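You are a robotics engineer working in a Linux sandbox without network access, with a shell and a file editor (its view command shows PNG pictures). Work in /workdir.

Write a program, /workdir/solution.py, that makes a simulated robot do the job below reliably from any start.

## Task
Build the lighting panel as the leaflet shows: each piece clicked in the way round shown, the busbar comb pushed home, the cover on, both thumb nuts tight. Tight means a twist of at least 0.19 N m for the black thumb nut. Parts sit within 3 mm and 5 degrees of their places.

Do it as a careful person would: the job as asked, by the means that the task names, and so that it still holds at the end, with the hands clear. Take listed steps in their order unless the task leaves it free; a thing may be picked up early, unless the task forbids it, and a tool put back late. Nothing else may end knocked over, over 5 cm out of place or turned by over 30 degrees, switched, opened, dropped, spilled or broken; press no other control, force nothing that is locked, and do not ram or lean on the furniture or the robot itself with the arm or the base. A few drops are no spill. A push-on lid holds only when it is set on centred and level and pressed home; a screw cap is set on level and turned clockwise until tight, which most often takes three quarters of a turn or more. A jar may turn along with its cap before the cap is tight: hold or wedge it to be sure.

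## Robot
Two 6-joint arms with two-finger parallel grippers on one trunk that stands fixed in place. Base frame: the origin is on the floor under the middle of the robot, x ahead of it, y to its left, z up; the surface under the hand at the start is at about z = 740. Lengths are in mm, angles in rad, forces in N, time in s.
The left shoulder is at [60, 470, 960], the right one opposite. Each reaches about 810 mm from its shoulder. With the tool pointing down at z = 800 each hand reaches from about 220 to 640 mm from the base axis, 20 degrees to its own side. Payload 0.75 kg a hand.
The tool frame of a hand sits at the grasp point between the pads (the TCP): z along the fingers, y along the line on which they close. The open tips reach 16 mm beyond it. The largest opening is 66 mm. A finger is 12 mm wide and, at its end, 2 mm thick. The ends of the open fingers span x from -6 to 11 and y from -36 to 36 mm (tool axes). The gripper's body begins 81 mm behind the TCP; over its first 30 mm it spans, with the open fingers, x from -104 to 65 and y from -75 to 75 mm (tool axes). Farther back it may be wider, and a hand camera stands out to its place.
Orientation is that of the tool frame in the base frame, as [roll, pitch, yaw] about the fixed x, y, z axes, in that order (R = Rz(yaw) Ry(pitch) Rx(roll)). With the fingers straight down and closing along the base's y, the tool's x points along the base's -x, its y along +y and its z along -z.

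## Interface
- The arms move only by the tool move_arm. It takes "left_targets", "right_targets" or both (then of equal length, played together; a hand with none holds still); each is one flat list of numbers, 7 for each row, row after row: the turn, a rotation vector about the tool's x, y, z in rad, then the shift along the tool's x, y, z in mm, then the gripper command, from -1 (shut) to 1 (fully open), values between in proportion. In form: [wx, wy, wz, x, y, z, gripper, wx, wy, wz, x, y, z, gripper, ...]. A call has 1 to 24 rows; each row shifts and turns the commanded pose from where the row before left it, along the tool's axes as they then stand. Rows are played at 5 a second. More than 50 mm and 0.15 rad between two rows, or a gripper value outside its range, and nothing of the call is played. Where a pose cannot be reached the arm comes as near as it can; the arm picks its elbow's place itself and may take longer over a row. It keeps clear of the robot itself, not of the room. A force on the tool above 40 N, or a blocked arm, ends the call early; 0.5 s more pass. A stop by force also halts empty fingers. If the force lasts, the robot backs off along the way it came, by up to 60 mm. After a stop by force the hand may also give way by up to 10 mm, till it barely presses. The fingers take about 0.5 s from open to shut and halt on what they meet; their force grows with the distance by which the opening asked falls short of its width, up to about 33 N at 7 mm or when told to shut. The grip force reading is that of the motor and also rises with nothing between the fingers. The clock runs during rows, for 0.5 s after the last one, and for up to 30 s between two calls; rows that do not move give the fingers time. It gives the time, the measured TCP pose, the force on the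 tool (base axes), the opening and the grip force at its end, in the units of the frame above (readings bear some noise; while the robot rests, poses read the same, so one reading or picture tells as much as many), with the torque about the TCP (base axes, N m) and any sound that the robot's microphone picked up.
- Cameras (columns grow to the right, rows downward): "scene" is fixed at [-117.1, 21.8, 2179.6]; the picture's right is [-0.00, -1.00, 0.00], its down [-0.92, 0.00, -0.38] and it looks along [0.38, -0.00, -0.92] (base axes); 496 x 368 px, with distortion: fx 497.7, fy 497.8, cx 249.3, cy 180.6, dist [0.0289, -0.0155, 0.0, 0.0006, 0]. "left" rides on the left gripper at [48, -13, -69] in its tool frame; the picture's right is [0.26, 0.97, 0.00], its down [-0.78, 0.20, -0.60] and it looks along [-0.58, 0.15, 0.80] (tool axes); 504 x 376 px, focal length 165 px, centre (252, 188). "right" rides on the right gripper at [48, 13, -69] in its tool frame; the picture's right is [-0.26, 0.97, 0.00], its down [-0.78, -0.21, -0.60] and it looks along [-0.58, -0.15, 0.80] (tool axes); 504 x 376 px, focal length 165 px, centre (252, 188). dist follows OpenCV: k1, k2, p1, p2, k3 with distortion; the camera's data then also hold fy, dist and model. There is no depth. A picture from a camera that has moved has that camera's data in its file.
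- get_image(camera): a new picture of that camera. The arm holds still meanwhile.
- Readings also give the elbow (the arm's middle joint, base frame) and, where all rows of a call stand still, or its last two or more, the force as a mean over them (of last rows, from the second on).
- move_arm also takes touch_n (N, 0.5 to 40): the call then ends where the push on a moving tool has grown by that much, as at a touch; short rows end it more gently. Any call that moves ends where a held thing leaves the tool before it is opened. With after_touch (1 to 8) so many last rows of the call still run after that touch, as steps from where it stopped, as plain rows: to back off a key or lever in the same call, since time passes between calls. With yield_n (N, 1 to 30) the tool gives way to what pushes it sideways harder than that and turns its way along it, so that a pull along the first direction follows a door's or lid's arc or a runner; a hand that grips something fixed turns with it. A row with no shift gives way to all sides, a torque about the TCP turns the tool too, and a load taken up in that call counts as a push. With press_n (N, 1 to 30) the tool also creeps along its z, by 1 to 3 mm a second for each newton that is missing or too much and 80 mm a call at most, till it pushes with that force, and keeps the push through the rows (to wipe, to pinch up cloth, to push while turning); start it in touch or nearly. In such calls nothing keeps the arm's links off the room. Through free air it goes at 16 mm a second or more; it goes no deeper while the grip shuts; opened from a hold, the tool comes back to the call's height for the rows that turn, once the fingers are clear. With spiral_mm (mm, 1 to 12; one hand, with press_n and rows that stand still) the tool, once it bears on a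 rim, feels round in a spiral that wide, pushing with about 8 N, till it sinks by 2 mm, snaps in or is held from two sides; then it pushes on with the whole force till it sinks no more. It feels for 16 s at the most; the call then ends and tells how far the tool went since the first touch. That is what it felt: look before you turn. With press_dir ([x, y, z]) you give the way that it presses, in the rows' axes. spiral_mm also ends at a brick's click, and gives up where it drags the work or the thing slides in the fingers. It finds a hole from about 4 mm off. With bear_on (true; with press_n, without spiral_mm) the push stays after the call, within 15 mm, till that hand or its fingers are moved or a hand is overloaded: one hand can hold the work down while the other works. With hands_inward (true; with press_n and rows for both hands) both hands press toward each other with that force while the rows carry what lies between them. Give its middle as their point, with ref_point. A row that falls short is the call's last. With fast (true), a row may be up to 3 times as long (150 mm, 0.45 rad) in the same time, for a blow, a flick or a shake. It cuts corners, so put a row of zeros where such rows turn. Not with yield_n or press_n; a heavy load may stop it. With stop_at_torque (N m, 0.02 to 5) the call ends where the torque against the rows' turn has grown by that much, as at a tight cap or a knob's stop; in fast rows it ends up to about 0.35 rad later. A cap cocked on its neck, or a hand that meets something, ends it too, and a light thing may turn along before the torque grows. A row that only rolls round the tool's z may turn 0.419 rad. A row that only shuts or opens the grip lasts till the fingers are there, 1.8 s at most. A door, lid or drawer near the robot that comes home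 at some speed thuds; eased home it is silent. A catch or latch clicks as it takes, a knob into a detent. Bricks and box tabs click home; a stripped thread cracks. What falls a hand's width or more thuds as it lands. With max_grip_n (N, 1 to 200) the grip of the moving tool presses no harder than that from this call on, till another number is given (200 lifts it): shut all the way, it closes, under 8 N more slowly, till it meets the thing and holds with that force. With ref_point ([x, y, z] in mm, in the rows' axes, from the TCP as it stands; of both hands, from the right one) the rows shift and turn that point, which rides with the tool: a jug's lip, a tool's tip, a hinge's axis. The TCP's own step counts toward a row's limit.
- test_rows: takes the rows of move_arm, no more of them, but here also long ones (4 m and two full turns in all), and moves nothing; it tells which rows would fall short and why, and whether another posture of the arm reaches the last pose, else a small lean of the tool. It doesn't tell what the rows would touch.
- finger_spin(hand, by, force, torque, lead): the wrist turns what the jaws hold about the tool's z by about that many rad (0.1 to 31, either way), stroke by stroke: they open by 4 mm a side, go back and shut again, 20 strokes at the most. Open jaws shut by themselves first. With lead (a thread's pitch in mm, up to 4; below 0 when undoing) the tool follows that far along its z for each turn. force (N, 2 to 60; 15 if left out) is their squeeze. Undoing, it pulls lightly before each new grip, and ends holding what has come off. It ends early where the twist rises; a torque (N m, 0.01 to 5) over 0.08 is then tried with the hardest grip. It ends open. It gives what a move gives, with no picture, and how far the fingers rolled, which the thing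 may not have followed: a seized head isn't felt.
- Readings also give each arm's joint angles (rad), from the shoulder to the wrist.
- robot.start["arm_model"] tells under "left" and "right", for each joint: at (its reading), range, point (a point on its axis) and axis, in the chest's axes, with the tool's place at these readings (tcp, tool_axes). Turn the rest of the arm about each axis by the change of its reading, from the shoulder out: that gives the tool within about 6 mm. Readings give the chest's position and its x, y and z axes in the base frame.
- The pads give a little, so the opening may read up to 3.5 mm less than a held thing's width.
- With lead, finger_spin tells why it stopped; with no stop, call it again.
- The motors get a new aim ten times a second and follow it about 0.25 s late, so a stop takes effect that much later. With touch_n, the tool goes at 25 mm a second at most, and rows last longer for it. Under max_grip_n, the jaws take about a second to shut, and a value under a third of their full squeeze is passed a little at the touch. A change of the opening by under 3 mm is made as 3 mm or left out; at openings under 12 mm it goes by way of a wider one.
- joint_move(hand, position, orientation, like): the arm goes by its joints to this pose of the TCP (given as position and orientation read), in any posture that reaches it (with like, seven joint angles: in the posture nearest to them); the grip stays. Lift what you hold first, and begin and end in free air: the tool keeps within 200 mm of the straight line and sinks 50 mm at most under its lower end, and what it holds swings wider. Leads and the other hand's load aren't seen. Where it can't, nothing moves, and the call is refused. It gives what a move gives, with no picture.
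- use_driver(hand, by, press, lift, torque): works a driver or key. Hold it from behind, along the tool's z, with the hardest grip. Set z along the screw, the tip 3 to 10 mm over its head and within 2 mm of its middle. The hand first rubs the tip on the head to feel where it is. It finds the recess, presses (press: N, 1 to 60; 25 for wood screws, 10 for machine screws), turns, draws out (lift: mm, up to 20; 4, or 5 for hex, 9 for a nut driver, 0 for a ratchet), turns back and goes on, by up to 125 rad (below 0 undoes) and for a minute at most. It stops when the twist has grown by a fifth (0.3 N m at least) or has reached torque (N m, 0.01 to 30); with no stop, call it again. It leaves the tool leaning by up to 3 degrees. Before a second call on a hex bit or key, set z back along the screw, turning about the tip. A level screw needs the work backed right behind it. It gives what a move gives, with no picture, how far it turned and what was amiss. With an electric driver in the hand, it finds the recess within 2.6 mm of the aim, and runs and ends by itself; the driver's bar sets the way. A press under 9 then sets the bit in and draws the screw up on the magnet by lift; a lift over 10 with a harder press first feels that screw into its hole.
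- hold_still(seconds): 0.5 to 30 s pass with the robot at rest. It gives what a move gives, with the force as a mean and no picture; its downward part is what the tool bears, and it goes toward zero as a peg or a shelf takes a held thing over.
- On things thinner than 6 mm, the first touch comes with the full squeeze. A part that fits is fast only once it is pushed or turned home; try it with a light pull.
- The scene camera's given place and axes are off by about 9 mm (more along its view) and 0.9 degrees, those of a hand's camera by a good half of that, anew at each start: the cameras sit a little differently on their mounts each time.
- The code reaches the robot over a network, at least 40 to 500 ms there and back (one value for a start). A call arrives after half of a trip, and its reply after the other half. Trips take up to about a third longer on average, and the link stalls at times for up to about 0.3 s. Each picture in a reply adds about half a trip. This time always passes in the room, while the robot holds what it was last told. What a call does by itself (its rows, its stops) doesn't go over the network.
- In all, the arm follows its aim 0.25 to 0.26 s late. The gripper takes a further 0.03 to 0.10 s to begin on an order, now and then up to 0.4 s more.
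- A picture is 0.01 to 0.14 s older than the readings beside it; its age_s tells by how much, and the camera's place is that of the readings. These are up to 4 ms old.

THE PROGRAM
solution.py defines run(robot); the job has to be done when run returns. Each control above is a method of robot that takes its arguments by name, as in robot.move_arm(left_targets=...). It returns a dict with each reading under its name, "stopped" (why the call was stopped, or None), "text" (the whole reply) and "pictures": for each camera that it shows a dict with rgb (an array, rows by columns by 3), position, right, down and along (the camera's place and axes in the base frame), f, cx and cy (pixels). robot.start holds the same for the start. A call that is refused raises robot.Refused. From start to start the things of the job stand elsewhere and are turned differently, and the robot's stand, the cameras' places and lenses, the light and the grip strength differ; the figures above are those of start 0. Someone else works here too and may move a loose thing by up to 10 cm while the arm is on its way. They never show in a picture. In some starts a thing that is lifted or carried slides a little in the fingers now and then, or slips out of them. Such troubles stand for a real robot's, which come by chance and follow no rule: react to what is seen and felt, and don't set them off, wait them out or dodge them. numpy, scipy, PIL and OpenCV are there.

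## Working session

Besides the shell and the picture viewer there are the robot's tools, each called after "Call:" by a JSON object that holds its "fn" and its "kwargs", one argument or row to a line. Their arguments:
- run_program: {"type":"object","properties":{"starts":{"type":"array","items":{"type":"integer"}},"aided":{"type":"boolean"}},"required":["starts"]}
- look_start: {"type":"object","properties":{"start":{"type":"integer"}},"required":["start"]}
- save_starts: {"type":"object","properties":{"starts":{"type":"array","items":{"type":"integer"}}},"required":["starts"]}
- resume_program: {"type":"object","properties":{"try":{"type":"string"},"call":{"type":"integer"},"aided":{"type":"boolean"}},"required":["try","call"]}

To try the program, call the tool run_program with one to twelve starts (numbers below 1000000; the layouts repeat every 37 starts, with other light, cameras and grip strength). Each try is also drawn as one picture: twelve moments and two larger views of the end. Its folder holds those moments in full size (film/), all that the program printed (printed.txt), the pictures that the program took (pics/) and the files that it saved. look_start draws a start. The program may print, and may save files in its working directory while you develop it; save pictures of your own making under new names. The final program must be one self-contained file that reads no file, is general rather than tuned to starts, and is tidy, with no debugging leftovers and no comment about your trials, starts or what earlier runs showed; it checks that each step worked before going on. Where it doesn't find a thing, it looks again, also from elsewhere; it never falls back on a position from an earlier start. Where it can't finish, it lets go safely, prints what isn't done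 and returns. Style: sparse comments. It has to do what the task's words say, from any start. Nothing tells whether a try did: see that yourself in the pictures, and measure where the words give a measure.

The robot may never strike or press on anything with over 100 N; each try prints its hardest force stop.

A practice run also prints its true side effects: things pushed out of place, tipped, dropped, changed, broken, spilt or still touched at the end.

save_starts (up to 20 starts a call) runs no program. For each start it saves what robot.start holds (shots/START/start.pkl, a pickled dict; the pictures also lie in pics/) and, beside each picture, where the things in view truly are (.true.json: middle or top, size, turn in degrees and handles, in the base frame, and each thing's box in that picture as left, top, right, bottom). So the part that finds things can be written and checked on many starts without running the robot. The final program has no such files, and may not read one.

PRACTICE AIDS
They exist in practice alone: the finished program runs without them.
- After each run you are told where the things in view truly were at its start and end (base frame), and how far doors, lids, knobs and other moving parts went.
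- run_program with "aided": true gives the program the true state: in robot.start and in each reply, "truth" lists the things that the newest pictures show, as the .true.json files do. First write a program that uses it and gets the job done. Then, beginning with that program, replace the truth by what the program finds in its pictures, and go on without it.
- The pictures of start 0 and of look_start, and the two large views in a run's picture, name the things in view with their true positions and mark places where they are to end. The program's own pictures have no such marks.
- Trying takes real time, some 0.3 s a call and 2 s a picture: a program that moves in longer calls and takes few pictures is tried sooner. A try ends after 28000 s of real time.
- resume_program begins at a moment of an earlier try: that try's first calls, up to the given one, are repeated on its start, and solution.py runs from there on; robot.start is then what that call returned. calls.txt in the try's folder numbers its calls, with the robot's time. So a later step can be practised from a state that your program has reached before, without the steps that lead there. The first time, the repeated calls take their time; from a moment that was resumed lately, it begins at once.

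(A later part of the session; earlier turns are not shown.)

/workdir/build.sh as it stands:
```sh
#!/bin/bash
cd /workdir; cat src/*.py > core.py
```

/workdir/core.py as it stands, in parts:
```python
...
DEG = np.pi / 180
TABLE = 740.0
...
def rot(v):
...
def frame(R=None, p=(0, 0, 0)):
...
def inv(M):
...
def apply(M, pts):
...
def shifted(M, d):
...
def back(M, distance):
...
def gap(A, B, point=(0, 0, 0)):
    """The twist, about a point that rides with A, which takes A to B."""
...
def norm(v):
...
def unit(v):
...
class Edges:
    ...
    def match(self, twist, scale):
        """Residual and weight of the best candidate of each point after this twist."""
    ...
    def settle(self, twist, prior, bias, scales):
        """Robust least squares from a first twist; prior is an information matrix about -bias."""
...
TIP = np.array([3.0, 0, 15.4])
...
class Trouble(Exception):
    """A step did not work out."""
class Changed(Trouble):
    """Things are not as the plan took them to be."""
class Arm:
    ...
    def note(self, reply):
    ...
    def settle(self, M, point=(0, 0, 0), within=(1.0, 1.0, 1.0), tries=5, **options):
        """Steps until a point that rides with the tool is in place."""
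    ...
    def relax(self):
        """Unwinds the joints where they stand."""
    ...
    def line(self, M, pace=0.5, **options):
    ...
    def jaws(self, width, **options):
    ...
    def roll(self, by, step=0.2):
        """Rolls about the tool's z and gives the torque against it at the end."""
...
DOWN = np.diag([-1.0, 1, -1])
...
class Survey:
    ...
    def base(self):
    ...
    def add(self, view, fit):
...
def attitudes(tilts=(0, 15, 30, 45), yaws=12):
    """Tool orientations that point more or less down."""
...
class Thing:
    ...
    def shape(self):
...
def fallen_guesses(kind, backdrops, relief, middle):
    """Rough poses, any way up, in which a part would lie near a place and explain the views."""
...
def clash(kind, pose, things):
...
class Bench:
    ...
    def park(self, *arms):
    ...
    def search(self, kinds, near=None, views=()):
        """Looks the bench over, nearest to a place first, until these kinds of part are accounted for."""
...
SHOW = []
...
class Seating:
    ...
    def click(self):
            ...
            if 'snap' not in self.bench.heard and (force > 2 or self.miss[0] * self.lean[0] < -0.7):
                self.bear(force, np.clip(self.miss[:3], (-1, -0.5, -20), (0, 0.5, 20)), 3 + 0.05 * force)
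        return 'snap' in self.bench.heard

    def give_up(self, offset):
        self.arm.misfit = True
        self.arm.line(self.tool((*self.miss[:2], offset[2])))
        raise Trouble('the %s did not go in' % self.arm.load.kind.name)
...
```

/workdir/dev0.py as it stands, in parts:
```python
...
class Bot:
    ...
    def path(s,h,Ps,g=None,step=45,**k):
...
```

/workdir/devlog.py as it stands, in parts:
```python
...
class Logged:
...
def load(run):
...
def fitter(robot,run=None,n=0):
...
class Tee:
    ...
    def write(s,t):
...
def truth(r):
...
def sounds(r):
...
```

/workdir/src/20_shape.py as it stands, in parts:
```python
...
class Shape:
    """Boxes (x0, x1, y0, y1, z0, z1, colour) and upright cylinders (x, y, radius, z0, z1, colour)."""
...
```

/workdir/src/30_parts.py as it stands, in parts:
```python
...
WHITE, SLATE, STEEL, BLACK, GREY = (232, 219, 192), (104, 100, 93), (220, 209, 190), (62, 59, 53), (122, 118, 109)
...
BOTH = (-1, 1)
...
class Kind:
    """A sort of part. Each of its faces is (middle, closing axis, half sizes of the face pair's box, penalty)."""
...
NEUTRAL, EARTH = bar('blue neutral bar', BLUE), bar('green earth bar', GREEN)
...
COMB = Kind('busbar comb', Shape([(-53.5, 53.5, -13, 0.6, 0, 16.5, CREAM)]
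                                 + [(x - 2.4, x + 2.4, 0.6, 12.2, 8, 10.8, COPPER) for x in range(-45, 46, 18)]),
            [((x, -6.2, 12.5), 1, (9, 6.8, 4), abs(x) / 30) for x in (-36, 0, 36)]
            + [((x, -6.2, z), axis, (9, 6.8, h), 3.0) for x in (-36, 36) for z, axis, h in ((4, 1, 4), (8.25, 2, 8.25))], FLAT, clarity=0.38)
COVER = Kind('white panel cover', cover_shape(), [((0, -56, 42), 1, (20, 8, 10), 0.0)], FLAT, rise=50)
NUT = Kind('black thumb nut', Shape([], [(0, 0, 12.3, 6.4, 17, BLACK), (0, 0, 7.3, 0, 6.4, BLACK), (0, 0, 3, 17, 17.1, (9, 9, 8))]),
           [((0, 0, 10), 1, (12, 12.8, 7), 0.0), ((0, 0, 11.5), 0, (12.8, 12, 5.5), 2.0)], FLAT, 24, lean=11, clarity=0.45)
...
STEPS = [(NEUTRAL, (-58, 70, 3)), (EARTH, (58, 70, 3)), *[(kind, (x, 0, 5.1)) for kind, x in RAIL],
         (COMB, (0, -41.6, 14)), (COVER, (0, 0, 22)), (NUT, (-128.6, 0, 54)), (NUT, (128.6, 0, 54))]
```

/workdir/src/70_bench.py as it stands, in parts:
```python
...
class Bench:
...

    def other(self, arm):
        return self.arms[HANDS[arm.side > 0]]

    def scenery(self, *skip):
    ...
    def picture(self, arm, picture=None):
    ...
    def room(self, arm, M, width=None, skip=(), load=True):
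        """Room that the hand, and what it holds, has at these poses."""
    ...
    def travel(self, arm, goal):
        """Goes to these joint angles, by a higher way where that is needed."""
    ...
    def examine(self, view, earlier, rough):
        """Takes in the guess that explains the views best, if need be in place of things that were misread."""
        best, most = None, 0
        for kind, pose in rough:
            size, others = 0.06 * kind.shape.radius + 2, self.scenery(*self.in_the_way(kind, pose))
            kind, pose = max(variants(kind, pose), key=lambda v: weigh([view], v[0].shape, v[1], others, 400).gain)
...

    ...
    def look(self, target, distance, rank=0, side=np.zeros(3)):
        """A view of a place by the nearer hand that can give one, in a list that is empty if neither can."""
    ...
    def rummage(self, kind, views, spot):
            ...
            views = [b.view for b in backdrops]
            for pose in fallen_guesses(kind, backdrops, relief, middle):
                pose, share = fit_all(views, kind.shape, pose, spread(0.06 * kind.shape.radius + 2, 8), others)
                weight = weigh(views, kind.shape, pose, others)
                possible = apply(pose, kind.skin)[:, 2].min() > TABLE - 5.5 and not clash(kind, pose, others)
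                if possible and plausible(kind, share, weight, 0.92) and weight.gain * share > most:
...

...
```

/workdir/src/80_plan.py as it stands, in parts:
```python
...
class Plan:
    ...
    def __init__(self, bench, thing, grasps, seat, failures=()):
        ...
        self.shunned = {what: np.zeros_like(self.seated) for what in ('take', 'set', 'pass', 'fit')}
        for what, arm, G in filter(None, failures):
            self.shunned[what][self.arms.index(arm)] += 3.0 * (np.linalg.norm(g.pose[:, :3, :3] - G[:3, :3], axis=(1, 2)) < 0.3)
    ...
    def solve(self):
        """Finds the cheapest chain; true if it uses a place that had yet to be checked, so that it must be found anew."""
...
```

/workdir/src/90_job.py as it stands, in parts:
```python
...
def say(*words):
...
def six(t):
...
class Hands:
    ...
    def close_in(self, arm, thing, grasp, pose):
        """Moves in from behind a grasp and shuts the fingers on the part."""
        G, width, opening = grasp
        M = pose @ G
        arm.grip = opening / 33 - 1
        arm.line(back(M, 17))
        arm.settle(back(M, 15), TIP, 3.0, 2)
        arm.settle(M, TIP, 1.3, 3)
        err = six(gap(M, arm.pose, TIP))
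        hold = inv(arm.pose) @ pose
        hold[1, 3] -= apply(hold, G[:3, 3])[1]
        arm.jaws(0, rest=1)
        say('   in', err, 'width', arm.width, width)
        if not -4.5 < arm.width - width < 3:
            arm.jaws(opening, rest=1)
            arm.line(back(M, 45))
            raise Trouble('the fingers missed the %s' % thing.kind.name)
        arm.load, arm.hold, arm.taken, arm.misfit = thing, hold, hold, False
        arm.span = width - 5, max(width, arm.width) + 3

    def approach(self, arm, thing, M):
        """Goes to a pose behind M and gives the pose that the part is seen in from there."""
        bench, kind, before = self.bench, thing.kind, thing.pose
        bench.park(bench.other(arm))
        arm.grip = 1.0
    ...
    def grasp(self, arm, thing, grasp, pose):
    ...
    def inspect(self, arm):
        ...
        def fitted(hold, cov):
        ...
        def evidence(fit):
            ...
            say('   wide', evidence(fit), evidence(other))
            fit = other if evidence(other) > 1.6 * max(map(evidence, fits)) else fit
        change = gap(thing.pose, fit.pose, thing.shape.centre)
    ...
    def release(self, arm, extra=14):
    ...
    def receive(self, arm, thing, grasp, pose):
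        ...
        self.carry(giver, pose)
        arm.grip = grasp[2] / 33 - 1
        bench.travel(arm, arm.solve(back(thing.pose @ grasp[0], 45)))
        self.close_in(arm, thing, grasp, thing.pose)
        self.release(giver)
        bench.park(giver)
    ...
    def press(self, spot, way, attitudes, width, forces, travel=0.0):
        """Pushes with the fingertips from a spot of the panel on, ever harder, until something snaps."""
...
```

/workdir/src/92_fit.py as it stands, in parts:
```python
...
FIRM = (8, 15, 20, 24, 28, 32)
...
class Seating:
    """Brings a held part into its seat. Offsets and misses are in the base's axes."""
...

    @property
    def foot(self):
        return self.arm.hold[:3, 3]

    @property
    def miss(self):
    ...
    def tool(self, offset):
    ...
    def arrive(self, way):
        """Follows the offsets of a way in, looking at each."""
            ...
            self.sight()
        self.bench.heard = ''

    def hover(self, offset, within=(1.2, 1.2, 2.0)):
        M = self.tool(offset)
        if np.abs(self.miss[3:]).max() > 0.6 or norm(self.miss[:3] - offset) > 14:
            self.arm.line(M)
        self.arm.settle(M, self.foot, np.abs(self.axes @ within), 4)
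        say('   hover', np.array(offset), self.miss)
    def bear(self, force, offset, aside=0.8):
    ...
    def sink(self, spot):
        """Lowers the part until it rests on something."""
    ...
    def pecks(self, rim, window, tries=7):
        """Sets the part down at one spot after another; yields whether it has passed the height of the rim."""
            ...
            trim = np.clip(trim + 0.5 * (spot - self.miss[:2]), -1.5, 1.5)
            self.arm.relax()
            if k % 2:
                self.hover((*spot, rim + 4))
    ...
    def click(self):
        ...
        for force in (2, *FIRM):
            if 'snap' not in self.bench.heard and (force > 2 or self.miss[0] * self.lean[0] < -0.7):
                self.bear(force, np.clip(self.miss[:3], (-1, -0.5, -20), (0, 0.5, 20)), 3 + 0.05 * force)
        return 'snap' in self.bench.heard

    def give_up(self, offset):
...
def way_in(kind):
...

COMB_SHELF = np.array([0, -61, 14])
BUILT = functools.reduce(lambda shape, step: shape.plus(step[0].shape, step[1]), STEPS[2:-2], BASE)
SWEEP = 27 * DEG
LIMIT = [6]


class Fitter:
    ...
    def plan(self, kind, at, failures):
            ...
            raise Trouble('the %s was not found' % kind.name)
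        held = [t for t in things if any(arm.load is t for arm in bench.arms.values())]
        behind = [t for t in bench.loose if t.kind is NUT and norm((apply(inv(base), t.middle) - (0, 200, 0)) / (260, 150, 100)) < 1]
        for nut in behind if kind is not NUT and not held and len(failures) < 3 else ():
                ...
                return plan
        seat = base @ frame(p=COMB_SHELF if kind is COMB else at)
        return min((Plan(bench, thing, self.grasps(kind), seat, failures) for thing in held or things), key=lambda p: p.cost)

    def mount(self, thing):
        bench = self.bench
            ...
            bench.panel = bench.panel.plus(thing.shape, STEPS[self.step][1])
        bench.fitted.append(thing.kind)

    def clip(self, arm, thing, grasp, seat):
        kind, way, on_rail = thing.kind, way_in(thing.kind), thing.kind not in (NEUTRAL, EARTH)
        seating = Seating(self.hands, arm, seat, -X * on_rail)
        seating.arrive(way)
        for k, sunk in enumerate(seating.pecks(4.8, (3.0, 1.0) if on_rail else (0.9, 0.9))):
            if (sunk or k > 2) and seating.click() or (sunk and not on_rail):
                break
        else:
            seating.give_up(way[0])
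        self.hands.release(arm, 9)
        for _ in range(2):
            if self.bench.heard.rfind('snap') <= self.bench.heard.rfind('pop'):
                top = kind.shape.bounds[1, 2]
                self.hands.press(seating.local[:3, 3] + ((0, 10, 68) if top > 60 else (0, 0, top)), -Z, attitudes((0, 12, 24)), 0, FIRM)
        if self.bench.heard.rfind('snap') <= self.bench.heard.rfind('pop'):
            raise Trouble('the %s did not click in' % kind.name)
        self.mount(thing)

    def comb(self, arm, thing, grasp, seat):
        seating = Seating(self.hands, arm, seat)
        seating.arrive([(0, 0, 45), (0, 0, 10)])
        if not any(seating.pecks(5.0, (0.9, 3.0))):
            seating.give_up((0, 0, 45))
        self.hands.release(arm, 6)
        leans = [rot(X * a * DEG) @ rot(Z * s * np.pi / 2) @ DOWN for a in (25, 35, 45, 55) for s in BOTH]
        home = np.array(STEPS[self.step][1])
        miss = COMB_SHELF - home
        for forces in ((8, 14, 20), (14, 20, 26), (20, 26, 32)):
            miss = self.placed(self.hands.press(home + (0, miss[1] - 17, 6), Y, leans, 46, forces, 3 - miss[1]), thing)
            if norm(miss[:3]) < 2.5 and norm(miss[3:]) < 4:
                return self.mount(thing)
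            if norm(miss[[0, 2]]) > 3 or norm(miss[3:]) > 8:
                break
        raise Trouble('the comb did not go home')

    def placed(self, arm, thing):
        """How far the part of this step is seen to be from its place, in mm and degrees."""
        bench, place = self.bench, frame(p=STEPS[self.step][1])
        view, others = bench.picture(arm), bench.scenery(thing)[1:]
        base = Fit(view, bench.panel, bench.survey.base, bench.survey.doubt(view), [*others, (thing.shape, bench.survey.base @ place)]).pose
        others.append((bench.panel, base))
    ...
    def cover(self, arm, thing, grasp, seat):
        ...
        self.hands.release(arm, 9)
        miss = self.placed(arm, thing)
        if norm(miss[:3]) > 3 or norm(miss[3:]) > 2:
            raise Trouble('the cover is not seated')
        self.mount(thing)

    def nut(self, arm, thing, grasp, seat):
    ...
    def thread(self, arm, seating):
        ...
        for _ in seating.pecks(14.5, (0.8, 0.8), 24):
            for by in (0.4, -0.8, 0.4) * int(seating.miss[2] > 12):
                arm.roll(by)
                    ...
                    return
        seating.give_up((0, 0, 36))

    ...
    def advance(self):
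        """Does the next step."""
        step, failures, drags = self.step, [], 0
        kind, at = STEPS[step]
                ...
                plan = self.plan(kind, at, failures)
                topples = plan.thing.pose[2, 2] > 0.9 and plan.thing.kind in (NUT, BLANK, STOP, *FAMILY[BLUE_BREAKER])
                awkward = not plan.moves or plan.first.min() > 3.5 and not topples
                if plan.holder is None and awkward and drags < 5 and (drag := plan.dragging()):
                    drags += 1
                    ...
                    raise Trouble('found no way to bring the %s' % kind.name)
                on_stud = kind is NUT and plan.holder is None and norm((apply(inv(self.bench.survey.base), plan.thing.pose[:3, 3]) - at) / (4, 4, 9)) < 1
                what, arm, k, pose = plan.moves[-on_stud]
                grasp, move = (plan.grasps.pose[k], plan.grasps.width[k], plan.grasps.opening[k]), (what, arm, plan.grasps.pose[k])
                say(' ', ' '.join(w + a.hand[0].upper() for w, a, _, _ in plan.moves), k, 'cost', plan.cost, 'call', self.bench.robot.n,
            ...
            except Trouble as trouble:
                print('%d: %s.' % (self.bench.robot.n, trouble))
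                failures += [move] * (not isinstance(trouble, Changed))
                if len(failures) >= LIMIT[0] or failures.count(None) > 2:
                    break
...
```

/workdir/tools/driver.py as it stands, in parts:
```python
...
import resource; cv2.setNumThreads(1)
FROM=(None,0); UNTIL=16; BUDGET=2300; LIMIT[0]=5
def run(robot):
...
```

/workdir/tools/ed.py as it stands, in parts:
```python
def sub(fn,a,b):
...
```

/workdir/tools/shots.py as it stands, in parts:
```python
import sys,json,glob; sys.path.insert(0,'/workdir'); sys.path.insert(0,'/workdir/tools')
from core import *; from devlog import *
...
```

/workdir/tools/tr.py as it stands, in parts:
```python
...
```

```bash
cd /workdir; export OMP_NUM_THREADS=1 OPENBLAS_NUM_THREADS=1; python tools/tr.py 047_start14 "comb" 484 530; python tools/tr.py 047_start14 "main" 484 487;  python - <<'E'
import sys; sys.path.insert(0,'tools')
from replay import *
c=load('047_start14')
for i in range(488,498): 
    r=c[i][2]; print(i,c[i][0],r.get('stopped'),r.get('left_width'),r.get('left_position'),r.get('left_ft_force'),sounds(r)[:2])
print([t for t in truth(c[499][2]) if 'comb' in t['name'] or 'main' in t['name']])
print(set(t['name'] for _,_,r in c for t in truth(r)))
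E
```

```text
484 move_arm [([314.0, -26.0, 762.0], -90.0, 0)] ('l', [308.0, -27.0, 784.0], 12.9)
485 move_arm [([315.0, -25.0, 765.0], -90.0, 0)] ('l', [309.0, -27.0, 786.0], 12.9)
486 move_arm [([315.0, -25.0, 762.0], -90.0, 0)] ('l', [309.0, -29.0, 786.0], 18.9)
492 move_arm [([333.0, -25.0, 762.0], -90.0, 0)] ('l', [312.0, -24.0, 777.0], 45.8)
495 move_arm [([333.0, -25.0, 763.0], -90.0, 0)] ('l', [312.0, -24.0, 774.0], 45.8)
498 move_arm [([333.0, -25.0, 762.0], -90.0, 0)] ('l', [310.0, -21.0, 790.0], 45.8)
514 move_arm [([306.0, -25.0, 767.0], -87.0, 90)] ('r', [296.0, -29.0, 785.0], 0.0)
484 move_arm [([375.0, 65.0, 784.0], -90.0, 0)] ('l', [308.0, -27.0, 784.0], 12.9)
488 move_arm None 45.8 [278.5, -22.0, 803.8] [2.8, -4.7, -2.2] []
489 get_image None None None None ['taken']
490 move_arm None 45.8 [289.2, -22.5, 776.9] [-2.8, 5.7, 2.0] []
491 move_arm None 45.8 [290.4, -23.5, 777.2] [-1.4, 6.7, 2.2] []
492 move_arm None 45.8 [311.9, -24.1, 776.7] [-4.0, 5.6, 1.4] []
493 move_arm None 45.8 [311.8, -24.6, 775.6] [-4.0, 5.5, 1.5] []
494 move_arm None 45.8 [311.9, -25.4, 775.1] [-5.4, 4.6, 0.4] []
495 move_arm None 45.8 [312.1, -24.1, 773.5] [-11.8, 2.2, 1.2] []
496 move_arm None 45.8 [312.3, -23.8, 772.6] [-17.4, 2.8, 4.4] []
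497 move_arm stopped in row 5 (left hand): the arm was blocked (hand on something outside); the commanded pose is now the measured one 45.8 [311.8, -25.5, 773.0] [0.1, -1.2, 3.0] ['stops so far: 1', 'stopped in row 5 (left hand): the arm was blocked (hand on something outside); the commanded pose is now the measured one']
[{'name': 'busbar comb', 'centre': [333.0, -25.0, 762.0], 'size': [107.0, 26.0, 17.0], 'yaw': -90.0, 'tilt': 0, 'foot_top_z': [754.0, 771.0]}, {'name': 'red main switch', 'centre': [375.0, 65.0, 784.0], 'size': [36.0, 82.0, 77.0], 'yaw': -90.0, 'tilt': 0, 'foot_top_z': [745.0, 822.0]}]
{'white panel cover', 'black thumb nut', 'blue breaker', 'black earth leakage trip', 'busbar comb', 'green earth bar', 'grey time switch', 'red main switch', 'white blanking piece', 'blue neutral bar', 'black end stop', 'yellow breaker', 'green breaker'}
```

```bash
cd /workdir; for f in runs/0[34]*/log.txt runs/0[23]*/printed.txt; do awk -v f=$f '/step 12/{on=1} /step 13/{on=0} on&&/pushed|placed/{print f,$0}' $f; done | cut -c1-150 | awk '/pushed (2[0-9]|3[0-9])/' | tail -40; ls v | head -50
```

```text
runs/030_start0/log.txt    pushed 22 24.31 [-1.4 24.3 12. ] [ -3.  -26.2   2.7]
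runs/031_start0/log.txt    pushed 20 [-1.6 -3.5 -3.4] [ -3.2 -24.6   4.6]
runs/042_start2/log.txt    pushed 20 [ 0.1 -4.4 -3.7] [ -3.1 -24.6   2.9]
runs/046_start16/log.txt    pushed 20 [-4.3 -4.8 -2.6] [  0.5 -24.4   6.6]
runs/046_start18/log.txt    pushed 20 [ 1.6 -4.  -4. ] [  0.5 -22.1   1.9]
runs/046_start21/log.txt    pushed 20 [ 0.9 -4.3 -1.8] [  0.1 -22.4   1.7]
runs/046_start29/log.txt    pushed 20 [ 3.3 -4.6 -0.8] [ -1.  -24.3   1.8]
runs/046_start4/log.txt    pushed 20 [ 6.5 -4.7 -3.1] [  0.5 -24.7   6.1]
runs/047_start11/log.txt    pushed 20 [ 6.3 -4.2 -0.5] [  1.6 -28.4   2.4]
runs/047_start12/log.txt    pushed 20 [ 4.  -4.8 -1. ] [ -2.1 -25.    2.8]
runs/047_start13/log.txt    pushed 20 [ 7.4 -5.  -2.7] [ -5.7 -28.7   9.9]
runs/047_start15/log.txt    pushed 20 [ 4.1 -4.4 -3.4] [ -3.9 -27.1   6.7]
runs/047_start5/log.txt    pushed 20 [ 3.4 -3.8 -2.8] [ -1.8 -23.8   1. ]
runs/047_start8/log.txt    pushed 20 [ 9.1 -4.1 -3.8] [  4.  -21.6   6.8]
a.png
b.png
k.pkl
m0.png
m1.png
m2.png
```

```bash
cd /workdir; cp -r src src_ctx10; cat > /tmp/e.py <<'E'
import sys; sys.path.insert(0,'/workdir/tools')
from ed import *
f='src/90_job.py'
cut(f,"        G, width, opening = grasp\n        M = pose @ G","        arm.load, arm.hold, arm.taken, arm.misfit",'''        G, width, opening = grasp
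        M, before = pose @ G, thing.pose
        arm.grip = opening / 33 - 1

        def untouched():
            return norm(gap(before, thing.pose, thing.shape.centre)[:3]) < 4

        arm.line(back(M, 17))
        for short, within, tries in ((15, 3.0, 2), (0, 1.3, 3)):
            if untouched():
                arm.settle(back(M, short), TIP, within, tries)
        say('   near', six(gap(M, arm.pose, TIP)), six(gap(before, thing.pose)))
        hold = inv(arm.pose) @ pose
        hold[1, 3] -= apply(hold, G[:3, 3])[1]
        if untouched():
            arm.jaws(0, rest=1)
        say('   in width', arm.width, width)
        if not -4.5 < arm.width - width < 3:
            arm.jaws(opening, rest=1)
            arm.line(back(M, 45))
            raise Trouble('the fingers missed the %s' % thing.kind.name)
''')
sub(f,"fit = other if evidence(other) > 1.6 * max(map(evidence, fits)) else fit","fit = other if evidence(other) > 1.6 * max(map(evidence, fits)) + 4 else fit")
cut(f,"        arm.grip = grasp[2] / 33 - 1\n        bench.travel(arm, arm.solve(back(thing.pose","        self.release(giver)",'''        arm.grip, M = grasp[2] / 33 - 1, thing.pose @ grasp[0]
        far = next((d for d in (120, 95, 70) if arm.room(back(M, d)) > 0), 45)
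        bench.travel(arm, arm.solve(back(M, far)))
        arm.line(back(thing.pose @ grasp[0], 45))
        giver.misfit = True
        self.close_in(arm, thing, grasp, thing.pose)
''')
cut(f,"        bench.heard = ''\n        for force in forces:","        arm.relax()\n        arm.line(shifted(arm.pose, -5 * way))",'''        bench.heard = ''
        with contextlib.suppress(Trouble):
            for force in forces:
                if not bench.clicked:
                    arm.bear(M, TIP, [unit(way - 0.3 * Z) * force * k for k in (0.6, 1)])
                    say('   pushed', force, gap(M, arm.pose, TIP)[:3] @ base[:3, :3], arm.force @ base[:3, :3])
''')
f='src/70_bench.py'
sub(f,"    def other(self, arm):",'''    @property
    def clicked(self):
        return self.heard.rfind('snap') > self.heard.rfind('pop')

    def other(self, arm):''')
sub(f,'''            for pose in fallen_guesses(kind, backdrops, relief, middle):
''','''            for k, pose in enumerate(seats + fallen_guesses(kind, backdrops, relief, middle)):
''')
sub(f,"possible = apply(pose, kind.skin)[:, 2].min() > TABLE - 5.5 and not clash(kind, pose, others)",
"possible = k < len(seats) or apply(pose, kind.skin)[:, 2].min() > TABLE - 5.5 and not clash(kind, pose, others)")
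sub(f,'''        best, most = None, 0
        for _ in range(4):
            middle = places''','''        due, at = STEPS[len(self.fitted)]
        seats = [self.survey.base @ frame(p=at + short) for short in (0 * Z, COMB_WAY if kind is COMB else 5 * Z) if kind is due]
        best, most = None, 0
        for _ in range(4):
            middle = places''')
f='src/30_parts.py'
sub(f,"NUT = Kind('black thumb nut', Shape([], [(0, 0, 12.3, 6.4, 17, BLACK), (0, 0, 7.3, 0, 6.4, BLACK), (0, 0, 3, 17, 17.1, (9, 9, 8))]),",
"NUT = Kind('black thumb nut', Shape([], [(0, 0, 12.3, 6.4, 17, BLACK), (0, 0, 7.3, 0, 6.4, BLACK), (0, 0, 3, -0.1, 17.1, (9, 9, 8))]),")
sub(f,"(NUT, (128.6, 0, 54))]\n","(NUT, (128.6, 0, 54))]\nCOMB_WAY = Y * -19.4\n")
f='src/92_fit.py'
sub(f,"COMB_SHELF = np.array([0, -61, 14])\n","")
sub(f,"LIMIT = [6]\n","")
sub(f,"            if 'snap' not in self.bench.heard and (force","            if not self.bench.clicked and (force")
sub(f,"        return 'snap' in self.bench.heard","        return self.bench.clicked")
sub(f,"        held = [t for t in things if any(arm.load is t for arm in bench.arms.values())]\n",
"        held = [t for t in things if any(arm.load is t for arm in bench.arms.values())] or list(filter(self.in_place, things))\n")
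sub(f,"        seat = base @ frame(p=COMB_SHELF if kind is COMB else at)","        seat = base @ frame(p=at + COMB_WAY * (kind is COMB))")
sub(f,"    def mount(self, thing):",'''    def in_place(self, thing):
        """Whether a part lies in the place of this step, or only wants pushing or turning home."""
        kind, at = STEPS[self.step]
        local = inv(self.bench.survey.base) @ thing.pose
        miss = min((gap(frame(p=at) @ turn, local) for turn in kind.turns), key=lambda t: norm(t[3:]))
        middle, half = {NUT: (Z * 2, (4, 4, 9)), COMB: (COMB_WAY / 2, (3.5, 13, 3.5))}.get(kind, (Z, (3.5, 3.5, 5.5)))
        return thing.kind is kind and (np.abs(miss[:3] - middle) < half).all() and norm(miss[3:]) < 12 * DEG

    def mount(self, thing):''')
sub(f,"        bench.fitted.append(thing.kind)\n","        bench.fitted.append(thing.kind)\n        bench.heard = ''\n")
cut(f,"    def clip(self, arm, thing, grasp, seat):","    def placed(self",'''    def clip(self, arm, thing, grasp, seat):
        kind, way, on_rail = thing.kind, way_in(thing.kind), thing.kind not in (NEUTRAL, EARTH)
        seating = Seating(self.hands, arm, seat, -X * on_rail)
        seating.arrive(way)
        for k, sunk in enumerate(seating.pecks(4.8, (3.0, 1.0) if on_rail else (0.9, 0.9))):
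            if (sunk or k > 2) and seating.click() or (sunk and not on_rail):
                break
        else:
            seating.give_up(way[0])
        self.hands.release(arm, 9)
        self.secure(thing)

    def secure(self, thing):
        """Presses a part that has not snapped in yet from above."""
        top = thing.shape.bounds[1, 2]
        for _ in range(2):
            if not self.bench.clicked:
                self.hands.press(np.add(STEPS[self.step][1], (0, 10, 68) if top > 60 else (0, 0, top)), -Z, attitudes((0, 12, 24)), 0, FIRM)
        if not self.bench.clicked:
            raise Trouble('the %s did not click in' % thing.kind.name)
        self.mount(thing)

    def comb(self, arm, thing, grasp, seat):
        seating = Seating(self.hands, arm, seat)
        seating.arrive([(0, 0, 45), (0, 0, 10)])
        if not any(seating.pecks(5.0, (0.9, 3.0))):
            seating.give_up((0, 0, 45))
        self.hands.release(arm, 6)
        self.push_home(thing)

    def push_home(self, comb):
        leans = [rot(X * a * DEG) @ rot(Z * s * np.pi / 2) @ DOWN for a in (25, 35, 45, 55) for s in BOTH]
        home, miss = np.array(STEPS[self.step][1]), COMB_WAY
        for forces in ((8, 14, 20), (14, 20, 26), (20, 26, 32)):
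            miss = self.placed(comb, self.hands.press(home + (0, miss[1] - 17, 6), Y, leans, 46, forces, 3 - miss[1]))
            if norm(miss[:3]) < 2.5 and norm(miss[3:]) < 4:
                return self.mount(comb)
            if norm(miss[[0, 2]]) > 3 or norm(miss[3:]) > 8:
                break
        raise Trouble('the comb did not go home')

''')
sub(f,"    def placed(self, arm, thing):","    def placed(self, thing, arm=None):")
sub(f,"        view, others = bench.picture(arm), bench.scenery(thing)[1:]\n",
"""        views = [bench.picture(arm)] if arm else bench.look(thing.middle, 130 + thing.shape.radius)
        if not views:
            raise Trouble('the %s cannot be looked at' % thing.kind.name)
        view, others = views[0], bench.scenery(thing)[1:]
""")
sub(f,'''        miss = self.placed(arm, thing)
        if norm(miss[:3]) > 3 or norm(miss[3:]) > 2:
            raise Trouble('the cover is not seated')
        self.mount(thing)
''','''        self.check_cover(thing, arm)

    def check_cover(self, cover, arm=None):
        miss = self.placed(cover, arm)
        if norm(miss[:3]) > 3 or norm(miss[3:]) > 2:
            raise Trouble('the cover is not seated')
        self.mount(cover)
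''')
sub(f,"        miss = self.placed(arm, thing)\n        if norm(miss[:2])","        miss = self.placed(thing, arm)\n        if norm(miss[:2])")
cut(f,"            for by in (0.4, -0.8, 0.4) * int(","        seating.give_up((0, 0, 36))",'''            for by in (0.4, -0.8, 0.4):
                if seating.miss[2] > 12:
                    arm.roll(by)
                    say('   wriggle', seating.miss)
            if seating.miss[2] < 12 and norm(seating.miss[:2]) < 3.5:
                seating.sink(seating.miss[:2])
                if seating.miss[2] < 0.5:
                    arm.line(seating.tool((*seating.miss[:2], 36)))
                    arm.hold = arm.taken = arm.hold @ frame(rot(X * np.pi), Z * 23.4)
                    raise Changed('the nut is upside down')
                if seating.miss[2] < 8.5:
                    return
''')
cut(f,"        step, failures, drags = self.step, [], 0","                topples =",'''        step, failures, drags, finishes = self.step, [], 0, 0
        kind, at = STEPS[step]
        fit, finish = {COMB: (self.comb, self.push_home), COVER: (self.cover, self.check_cover),
                       NUT: (self.nut, None)}.get(kind, (self.clip, self.secure))
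        acts = {'take': self.hands.take, 'set': self.hands.lay, 'pass': self.hands.receive, 'fit': fit}
        for _ in range(40):
            move = None
            try:
                self.recover()
                plan = self.plan(kind, at, failures)
                in_place = plan.holder is None and finishes < 3 and self.in_place(plan.thing)
                finishes += in_place
                if in_place and finish:
                    move = 'finish', None, None
                    say('  finish', 'call', self.bench.robot.n)
                    return finish(plan.thing)
''')
sub(f,"if plan.holder is None and awkward and drags < 5","if plan.holder is None and awkward and not in_place and drags < 5")
cut(f,"                on_stud = kind is NUT","                grasp, move =","                what, arm, k, pose = plan.moves[-1 if in_place else 0]\n")
sub(f,"                print('%d: %s.' % (self.bench.robot.n, trouble))\n","                say('  trouble at call', self.bench.robot.n)\n                print('Setback: %s.' % trouble)\n")
sub(f,"len(failures) >= LIMIT[0]","len(failures) > 6")
sub('src/80_plan.py',"        for what, arm, G in filter(None, failures):","        for what, arm, G in filter(None, failures):")
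sub(f,"                    move = 'finish', None, None\n","                    move = ()\n")
E
python /tmp/e.py && ./build.sh && python -c "import core" && sed -n 1,60p src/20_shape.py
```

```text
# ---------------------------------------------------------------- shapes

CORNERS = np.array(list(itertools.product((0, 1), repeat=3)))
BOX_EDGES = np.array([(a, b) for a in range(8) for b in range(a) if bin(a ^ b).count('1') == 1])
RING = np.c_[np.cos(np.arange(17) * np.pi / 8), np.sin(np.arange(17) * np.pi / 8), np.zeros(17)]


class Shape:
    """Boxes (x0, x1, y0, y1, z0, z1, colour) and upright cylinders (x, y, radius, z0, z1, colour)."""

    def __init__(self, boxes, cylinders=()):
        self.boxes, self.cylinders = list(boxes), list(cylinders)
        rows = self.boxes + [(x - r, x + r, y - r, y + r, a, b, c) for x, y, r, a, b, c in cylinders]
        span = np.sort(np.array([r[:6] for r in rows], float).reshape(-1, 3, 2), axis=2)
        self.lo, self.hi = span[..., 0], span[..., 1]
        self.colour = np.array([r[6] for r in rows], float)
        self.round = np.arange(len(rows)) >= len(boxes)
        self.bounds = np.array([self.lo.min(0), self.hi.max(0)])
        self.centre, self.corners = self.bounds.mean(0), self.bounds[0] + CORNERS * (self.bounds[1] - self.bounds[0])
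        self.radius = norm(self.bounds[1] - self.centre)
        lines = []
        for lo, hi, is_round in zip(self.lo, self.hi, self.round):
            flat = hi[2] - lo[2] < 0.5
            if is_round:
                for z in (hi[2],) if flat else (lo[2], hi[2]):
                    ring = RING * (hi[0] - lo[0]) * 0.506 + np.r_[(lo + hi)[:2] / 2, z]
                    lines += list(zip(ring[:-1], ring[1:]))
            else:
                lines += [e for e in (lo + CORNERS * (hi - lo))[BOX_EDGES] if not flat or e[:, 2].min() == hi[2]]
        self.lines = np.array(lines)

    def plus(self, other, at):
        """This shape with another one added at a place."""
        x, y, z = at
        return Shape(self.boxes + [(*np.add(b[:6], (x, x, y, y, z, z)), b[6]) for b in other.boxes],
                     self.cylinders + [(*np.add(c[:5], (x, y, 0, z, z)), c[5]) for c in other.cylinders])

    def segments(self, eye):
        """Its edges, with the outlines that the cylinders show to this eye."""
        lines = [self.lines]
        for lo, hi in zip(self.lo[self.round], self.hi[self.round]):
            mid, r = (lo + hi)[:2] / 2, (hi[0] - lo[0]) / 2
            d = eye[:2] - mid
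            turn = np.arccos(min(1.0, r / max(norm(d), 1e-6)))
            for a in np.arctan2(d[1], d[0]) + np.array([turn, -turn]):
                p = mid + r * np.array([np.cos(a), np.sin(a)])
                lines.append([[np.r_[p, lo[2]], np.r_[p, hi[2]]]])
        return np.concatenate(lines)

    def hit(self, eye, rays):
        """Depth, colour and normal where the rays first meet it."""
        rays = np.where(np.abs(rays) < 1e-7, 1e-7, rays).astype(np.float32)
        near, far = [], []
        for k in range(3):
            a = np.outer(1 / rays[:, k], (self.lo[:, k] - eye[k]).astype(np.float32))
            b = np.outer(1 / rays[:, k], (self.hi[:, k] - eye[k]).astype(np.float32))
            near.append(np.minimum(a, b))
            far.append(np.maximum(a, b))
        if self.round.any():
            c = (self.lo + self.hi)[self.round, :2] / 2 - eye[:2]
```

```bash
cd /workdir; cat > /tmp/e.py <<'E'
import sys; sys.path.insert(0,'/workdir/tools')
from ed import *
sub('src/30_parts.py',"NUT = Kind('black thumb nut', Shape([], [(0, 0, 12.3, 6.4, 17, BLACK), (0, 0, 7.3, 0, 6.4, BLACK), (0, 0, 3, -0.1, 17.1, (9, 9, 8))]),",
"NUT = Kind('black thumb nut', Shape([], [(0, 0, 12.3, 6.4, 17, BLACK), (0, 0, 7.3, 0, 6.4, BLACK),\n                                         *[(0, 0, 3, z, z + 0.1, (9, 9, 8)) for z in (-0.1, 17)]]),")
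sub('src/92_fit.py',"""                self.bear(force, np.clip(self.miss[:3], (-1, -0.5, -20), (0, 0.5, 20)), 3 + 0.05 * force)
""","""                try:
                    self.bear(force, np.clip(self.miss[:3], (-1, -0.5, -20), (0, 0.5, 20)), 3 + 0.05 * force)
                except Trouble:
                    if not self.bench.clicked:
                        raise
""")
E
python /tmp/e.py; ./build.sh
cat > tools/release.py <<'E'
"""core.py without the logging -> final.py"""
import ast,re,builtins
src=open('/workdir/core.py').read(); tree=ast.parse(src); lines=src.split('\n'); drop=set()
for n in ast.walk(tree):
    seg=ast.get_source_segment(src,n) if isinstance(n,(ast.Expr,ast.Assign)) else ''
    if seg and re.match(r'say\(|SHOW\b',seg): drop|=set(range(n.lineno-1,n.end_lineno))
    if isinstance(n,ast.FunctionDef) and n.name in('say','six'): drop|=set(range(n.lineno-1,n.end_lineno+2))
out='\n'.join(l for i,l in enumerate(lines) if i not in drop)
out=re.sub(r'\n{4,}','\n\n\n',out).rstrip()+'\n'
t=ast.parse(out); assert not re.search(r'\b(say|SHOW|six|LIMIT|truth)\b|robot\.n\b',out)
open('/workdir/final.py','w').write(out)
loads={n.id for n in ast.walk(t) if isinstance(n,ast.Name) and isinstance(n.ctx,ast.Load)}|{n.attr for n in ast.walk(t) if isinstance(n,ast.Attribute) and isinstance(n.ctx,ast.Load)}
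defs={n.name for n in ast.walk(t) if isinstance(n,(ast.FunctionDef,ast.ClassDef))}|{n.id for n in ast.walk(t) if isinstance(n,ast.Name) and isinstance(n.ctx,ast.Store)}|{n.attr for n in ast.walk(t) if isinstance(n,ast.Attribute) and isinstance(n.ctx,ast.Store)}|{(a.asname or a.name) for n in ast.walk(t) if isinstance(n,(ast.Import,ast.ImportFrom)) for a in n.names}
args={a.arg for n in ast.walk(t) if isinstance(n,ast.arguments) for a in n.args+n.kwonlyargs+[x for x in (n.vararg,n.kwarg) if x]}|{n.name for n in ast.walk(t) if isinstance(n,ast.ExceptHandler)}
print('unused',sorted(defs-loads-{'_','__init__','run'}))
print('undefined',sorted({n.id for n in ast.walk(t) if isinstance(n,ast.Name)}-defs-args-set(dir(builtins))))
for f in ast.walk(t):
    if isinstance(f,ast.FunctionDef):
        ld={n.id for n in ast.walk(f) if isinstance(n,ast.Name) and isinstance(n.ctx,ast.Load)}
        u={n.id for n in ast.walk(f) if isinstance(n,ast.Name) and isinstance(n.ctx,ast.Store)}-ld-{'_'}
        if u: print('unused locals',f.name,u)
print(len(out.split('\n')),'lines; long:',sum(len(l)>130 for l in out.split('\n')))
E
python tools/release.py; head -20 final.py; ls runs/047_start11 | head -40 | tr '\n' ' '
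```

```text
unused []
undefined []
unused locals clip {'kind'}
2486 lines; long: 33
"""Builds the lighting panel: two bars, ten rail pieces, the comb, the cover and two thumb nuts."""
import collections
import contextlib
import copy
import functools
import itertools

import cv2
import numpy as np
from scipy.optimize import linear_sum_assignment
from scipy.spatial.transform import Rotation

DEG = np.pi / 180
TABLE = 740.0
HANDS = ('left', 'right')
X, Y, Z = np.eye(3)


# ---------------------------------------------------------------- poses

calls.pkl calls.txt film film.png log.txt pics printed.txt solution.py state_0043.pkl state_0098_1.pkl state_0149_2.pkl state_0195_3.pkl state_0240_4.pkl state_0264_5.pkl state_0302_6.pkl state_0323_7.pkl state_0346_8.pkl state_0394_9.pkl state_0473_10.pkl state_0503_11.pkl state_0561_12.pkl state_0597_13.pkl state_0659_14.pkl state_0979_15.pkl state_1317_16.pkl views 
```

```bash
cd /workdir; sed -i 's/kind, way, on_rail = thing.kind, way_in(thing.kind), thing.kind not in (NEUTRAL, EARTH)/way, on_rail = way_in(thing.kind), thing.kind not in (NEUTRAL, EARTH)/' src/92_fit.py; ./build.sh; sed -i 's/; LIMIT\[0\]=5//' tools/driver.py
cat > solution.py <<'E'
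import os; os.environ['OMP_NUM_THREADS']=os.environ['OPENBLAS_NUM_THREADS']='1'
import sys; sys.path.insert(0,'/workdir')
from core import *
from devlog import *
def run(robot):
    robot=Logged(robot,60); F=fitter(robot,'047_start11',597)
    for a in F.bench.arms.values(): a.note(robot.start)
    leans = [rot(X * a * DEG) @ rot(Z * s * np.pi / 2) @ DOWN for a in (25, 35, 45, 55) for s in BOTH]
    home=np.array(STEPS[12][1])
    def comb(): print([(t['name'][:6],t['centre'],t['tilt']) for t in truth(robot.last) if 'comb' in t['name'] or 'main' in t['name']])
    F.hands.press(home + (0, -17, 6), Y, leans, 46, (8,14,20,24,27,30,33), 3); comb()
    print([l for l in F.bench.heard.split('\n') if 'heard' in l or 'stop' in l])
    F.bench.park()
E
```

```text
(no output)
```

Call:
{"fn": "resume_program", "kwargs": {
  "try": "047_start11",
  "call": 597,
  "aided": true
}}

```text
start 11: the program ran to its end; ended at 1448 s after 19 calls; force stops 0; side effects: none; picture: runs/048_start11/film.png
truly, at the start (base frame, mm): busbar comb middle [285.0, 262.0, 748.0], turned 80.0 degrees; white panel cover middle [433.0, 582.0, 766.0], turned 87.0 degrees; blue neutral bar middle [628.0, 658.0, 748.0], turned 82.0 degrees; green earth bar middle [659.0, 437.0, 748.0], turned 177.0 degrees; red main switch middle [350.0, -250.0, 758.0], turned -107.0 degrees; black earth leakage trip middle [248.0, 72.0, 758.0], turned -165.0 degrees; green breaker middle [424.0, -152.0, 778.0], turned -100.0 degrees; green breaker middle [423.0, 26.0, 778.0], turned -76.0 degrees; yellow breaker middle [325.0, -125.0, 778.0], turned -84.0 degrees; blue breaker middle [294.0, -63.0, 778.0], turned -79.0 degrees; blue breaker middle [556.0, -87.0, 778.0], turned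 -66.0 degrees; grey time switch middle [586.0, 22.0, 758.0], turned 22.0 degrees; white blanking piece middle [581.0, -187.0, 749.0], turned 172.0 degrees; black end stop middle [541.0, 147.0, 745.0], turned 0.0 degrees; black thumb nut middle [438.0, -223.0, 748.0], turned -136.0 degrees; black thumb nut middle [607.0, 109.0, 748.0], turned -157.0 degrees
truly, at the end (base frame, mm): busbar comb middle [383.0, 224.0, 762.0], turned -90.0 degrees; white panel cover middle [433.0, 582.0, 766.0], turned 87.0 degrees; blue neutral bar middle [495.0, 283.0, 756.0], turned 90.0 degrees; green earth bar middle [495.0, 167.0, 756.0], turned 90.0 degrees; red main switch middle [425.0, 315.0, 784.0], turned -90.0 degrees; black earth leakage trip middle [425.0, 279.0, 784.0], turned -90.0 degrees; green breaker middle [425.0, 234.0, 784.0], turned -90.0 degrees; green breaker middle [425.0, 252.0, 784.0], turned -90.0 degrees; yellow breaker middle [425.0, 216.0, 784.0], turned -90.0 degrees; blue breaker middle [425.0, 198.0, 784.0], turned -90.0 degrees; blue breaker middle [425.0, 180.0, 784.0], turned -90.0 degrees; grey time switch middle [425.0, 153.0, 782.0], turned -90.0 degrees; white blanking piece middle [425.0, 126.0, 779.0], turned -90.0 degrees; black end stop middle [425.0, 112.0, 763.0], turned -90.0 degrees; black thumb nut middle [438.0, -223.0, 748.0], turned -136.0 degrees; black thumb nut middle [607.0, 109.0, 748.0], turned -157.0 degrees
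   press left 0.43 [-1.1  0.8 -0.8 -0.   0.1 -0.2] [-3.5  0.4 -0.1 -0.3 -0.2  0.6]
   pushed 8 [ 6.9 -3.7 -0.1] [  1.3 -15.4   0.5]
   pushed 14 [ 6.7 -3.8 -0.3] [  0.7 -18.7  -1.1]
   pushed 20 [ 6.1 -3.6 -0.4] [  2.  -24.1  -1.2]
   pushed 24 [ 6.3 -3.5 -0.5] [  1.5 -27.3  -0.6]
   pushed 27 [ 4.8 -3.4 -1. ] [  2.4 -31.4   1. ]
   pushed 30 [ 5.4 -3.3 -0.9] [  1.9 -33.9   1.1]
   pushed 33 [ 5.4 -3.3 -1.1] [  1.1 -36.1   0.7]
[('busbar', [383.0, 224.0, 762.0], 0), ('red ma', [425.0, 315.0, 784.0], 0)]
[]
```

```bash
cd /workdir; python tools/release.py; cp final.py solution.py; free -g | head -2
```

```text
unused []
undefined []
2486 lines; long: 33
               total        used        free      shared  buff/cache   available
Mem:               3           0           3           0           0           3
```

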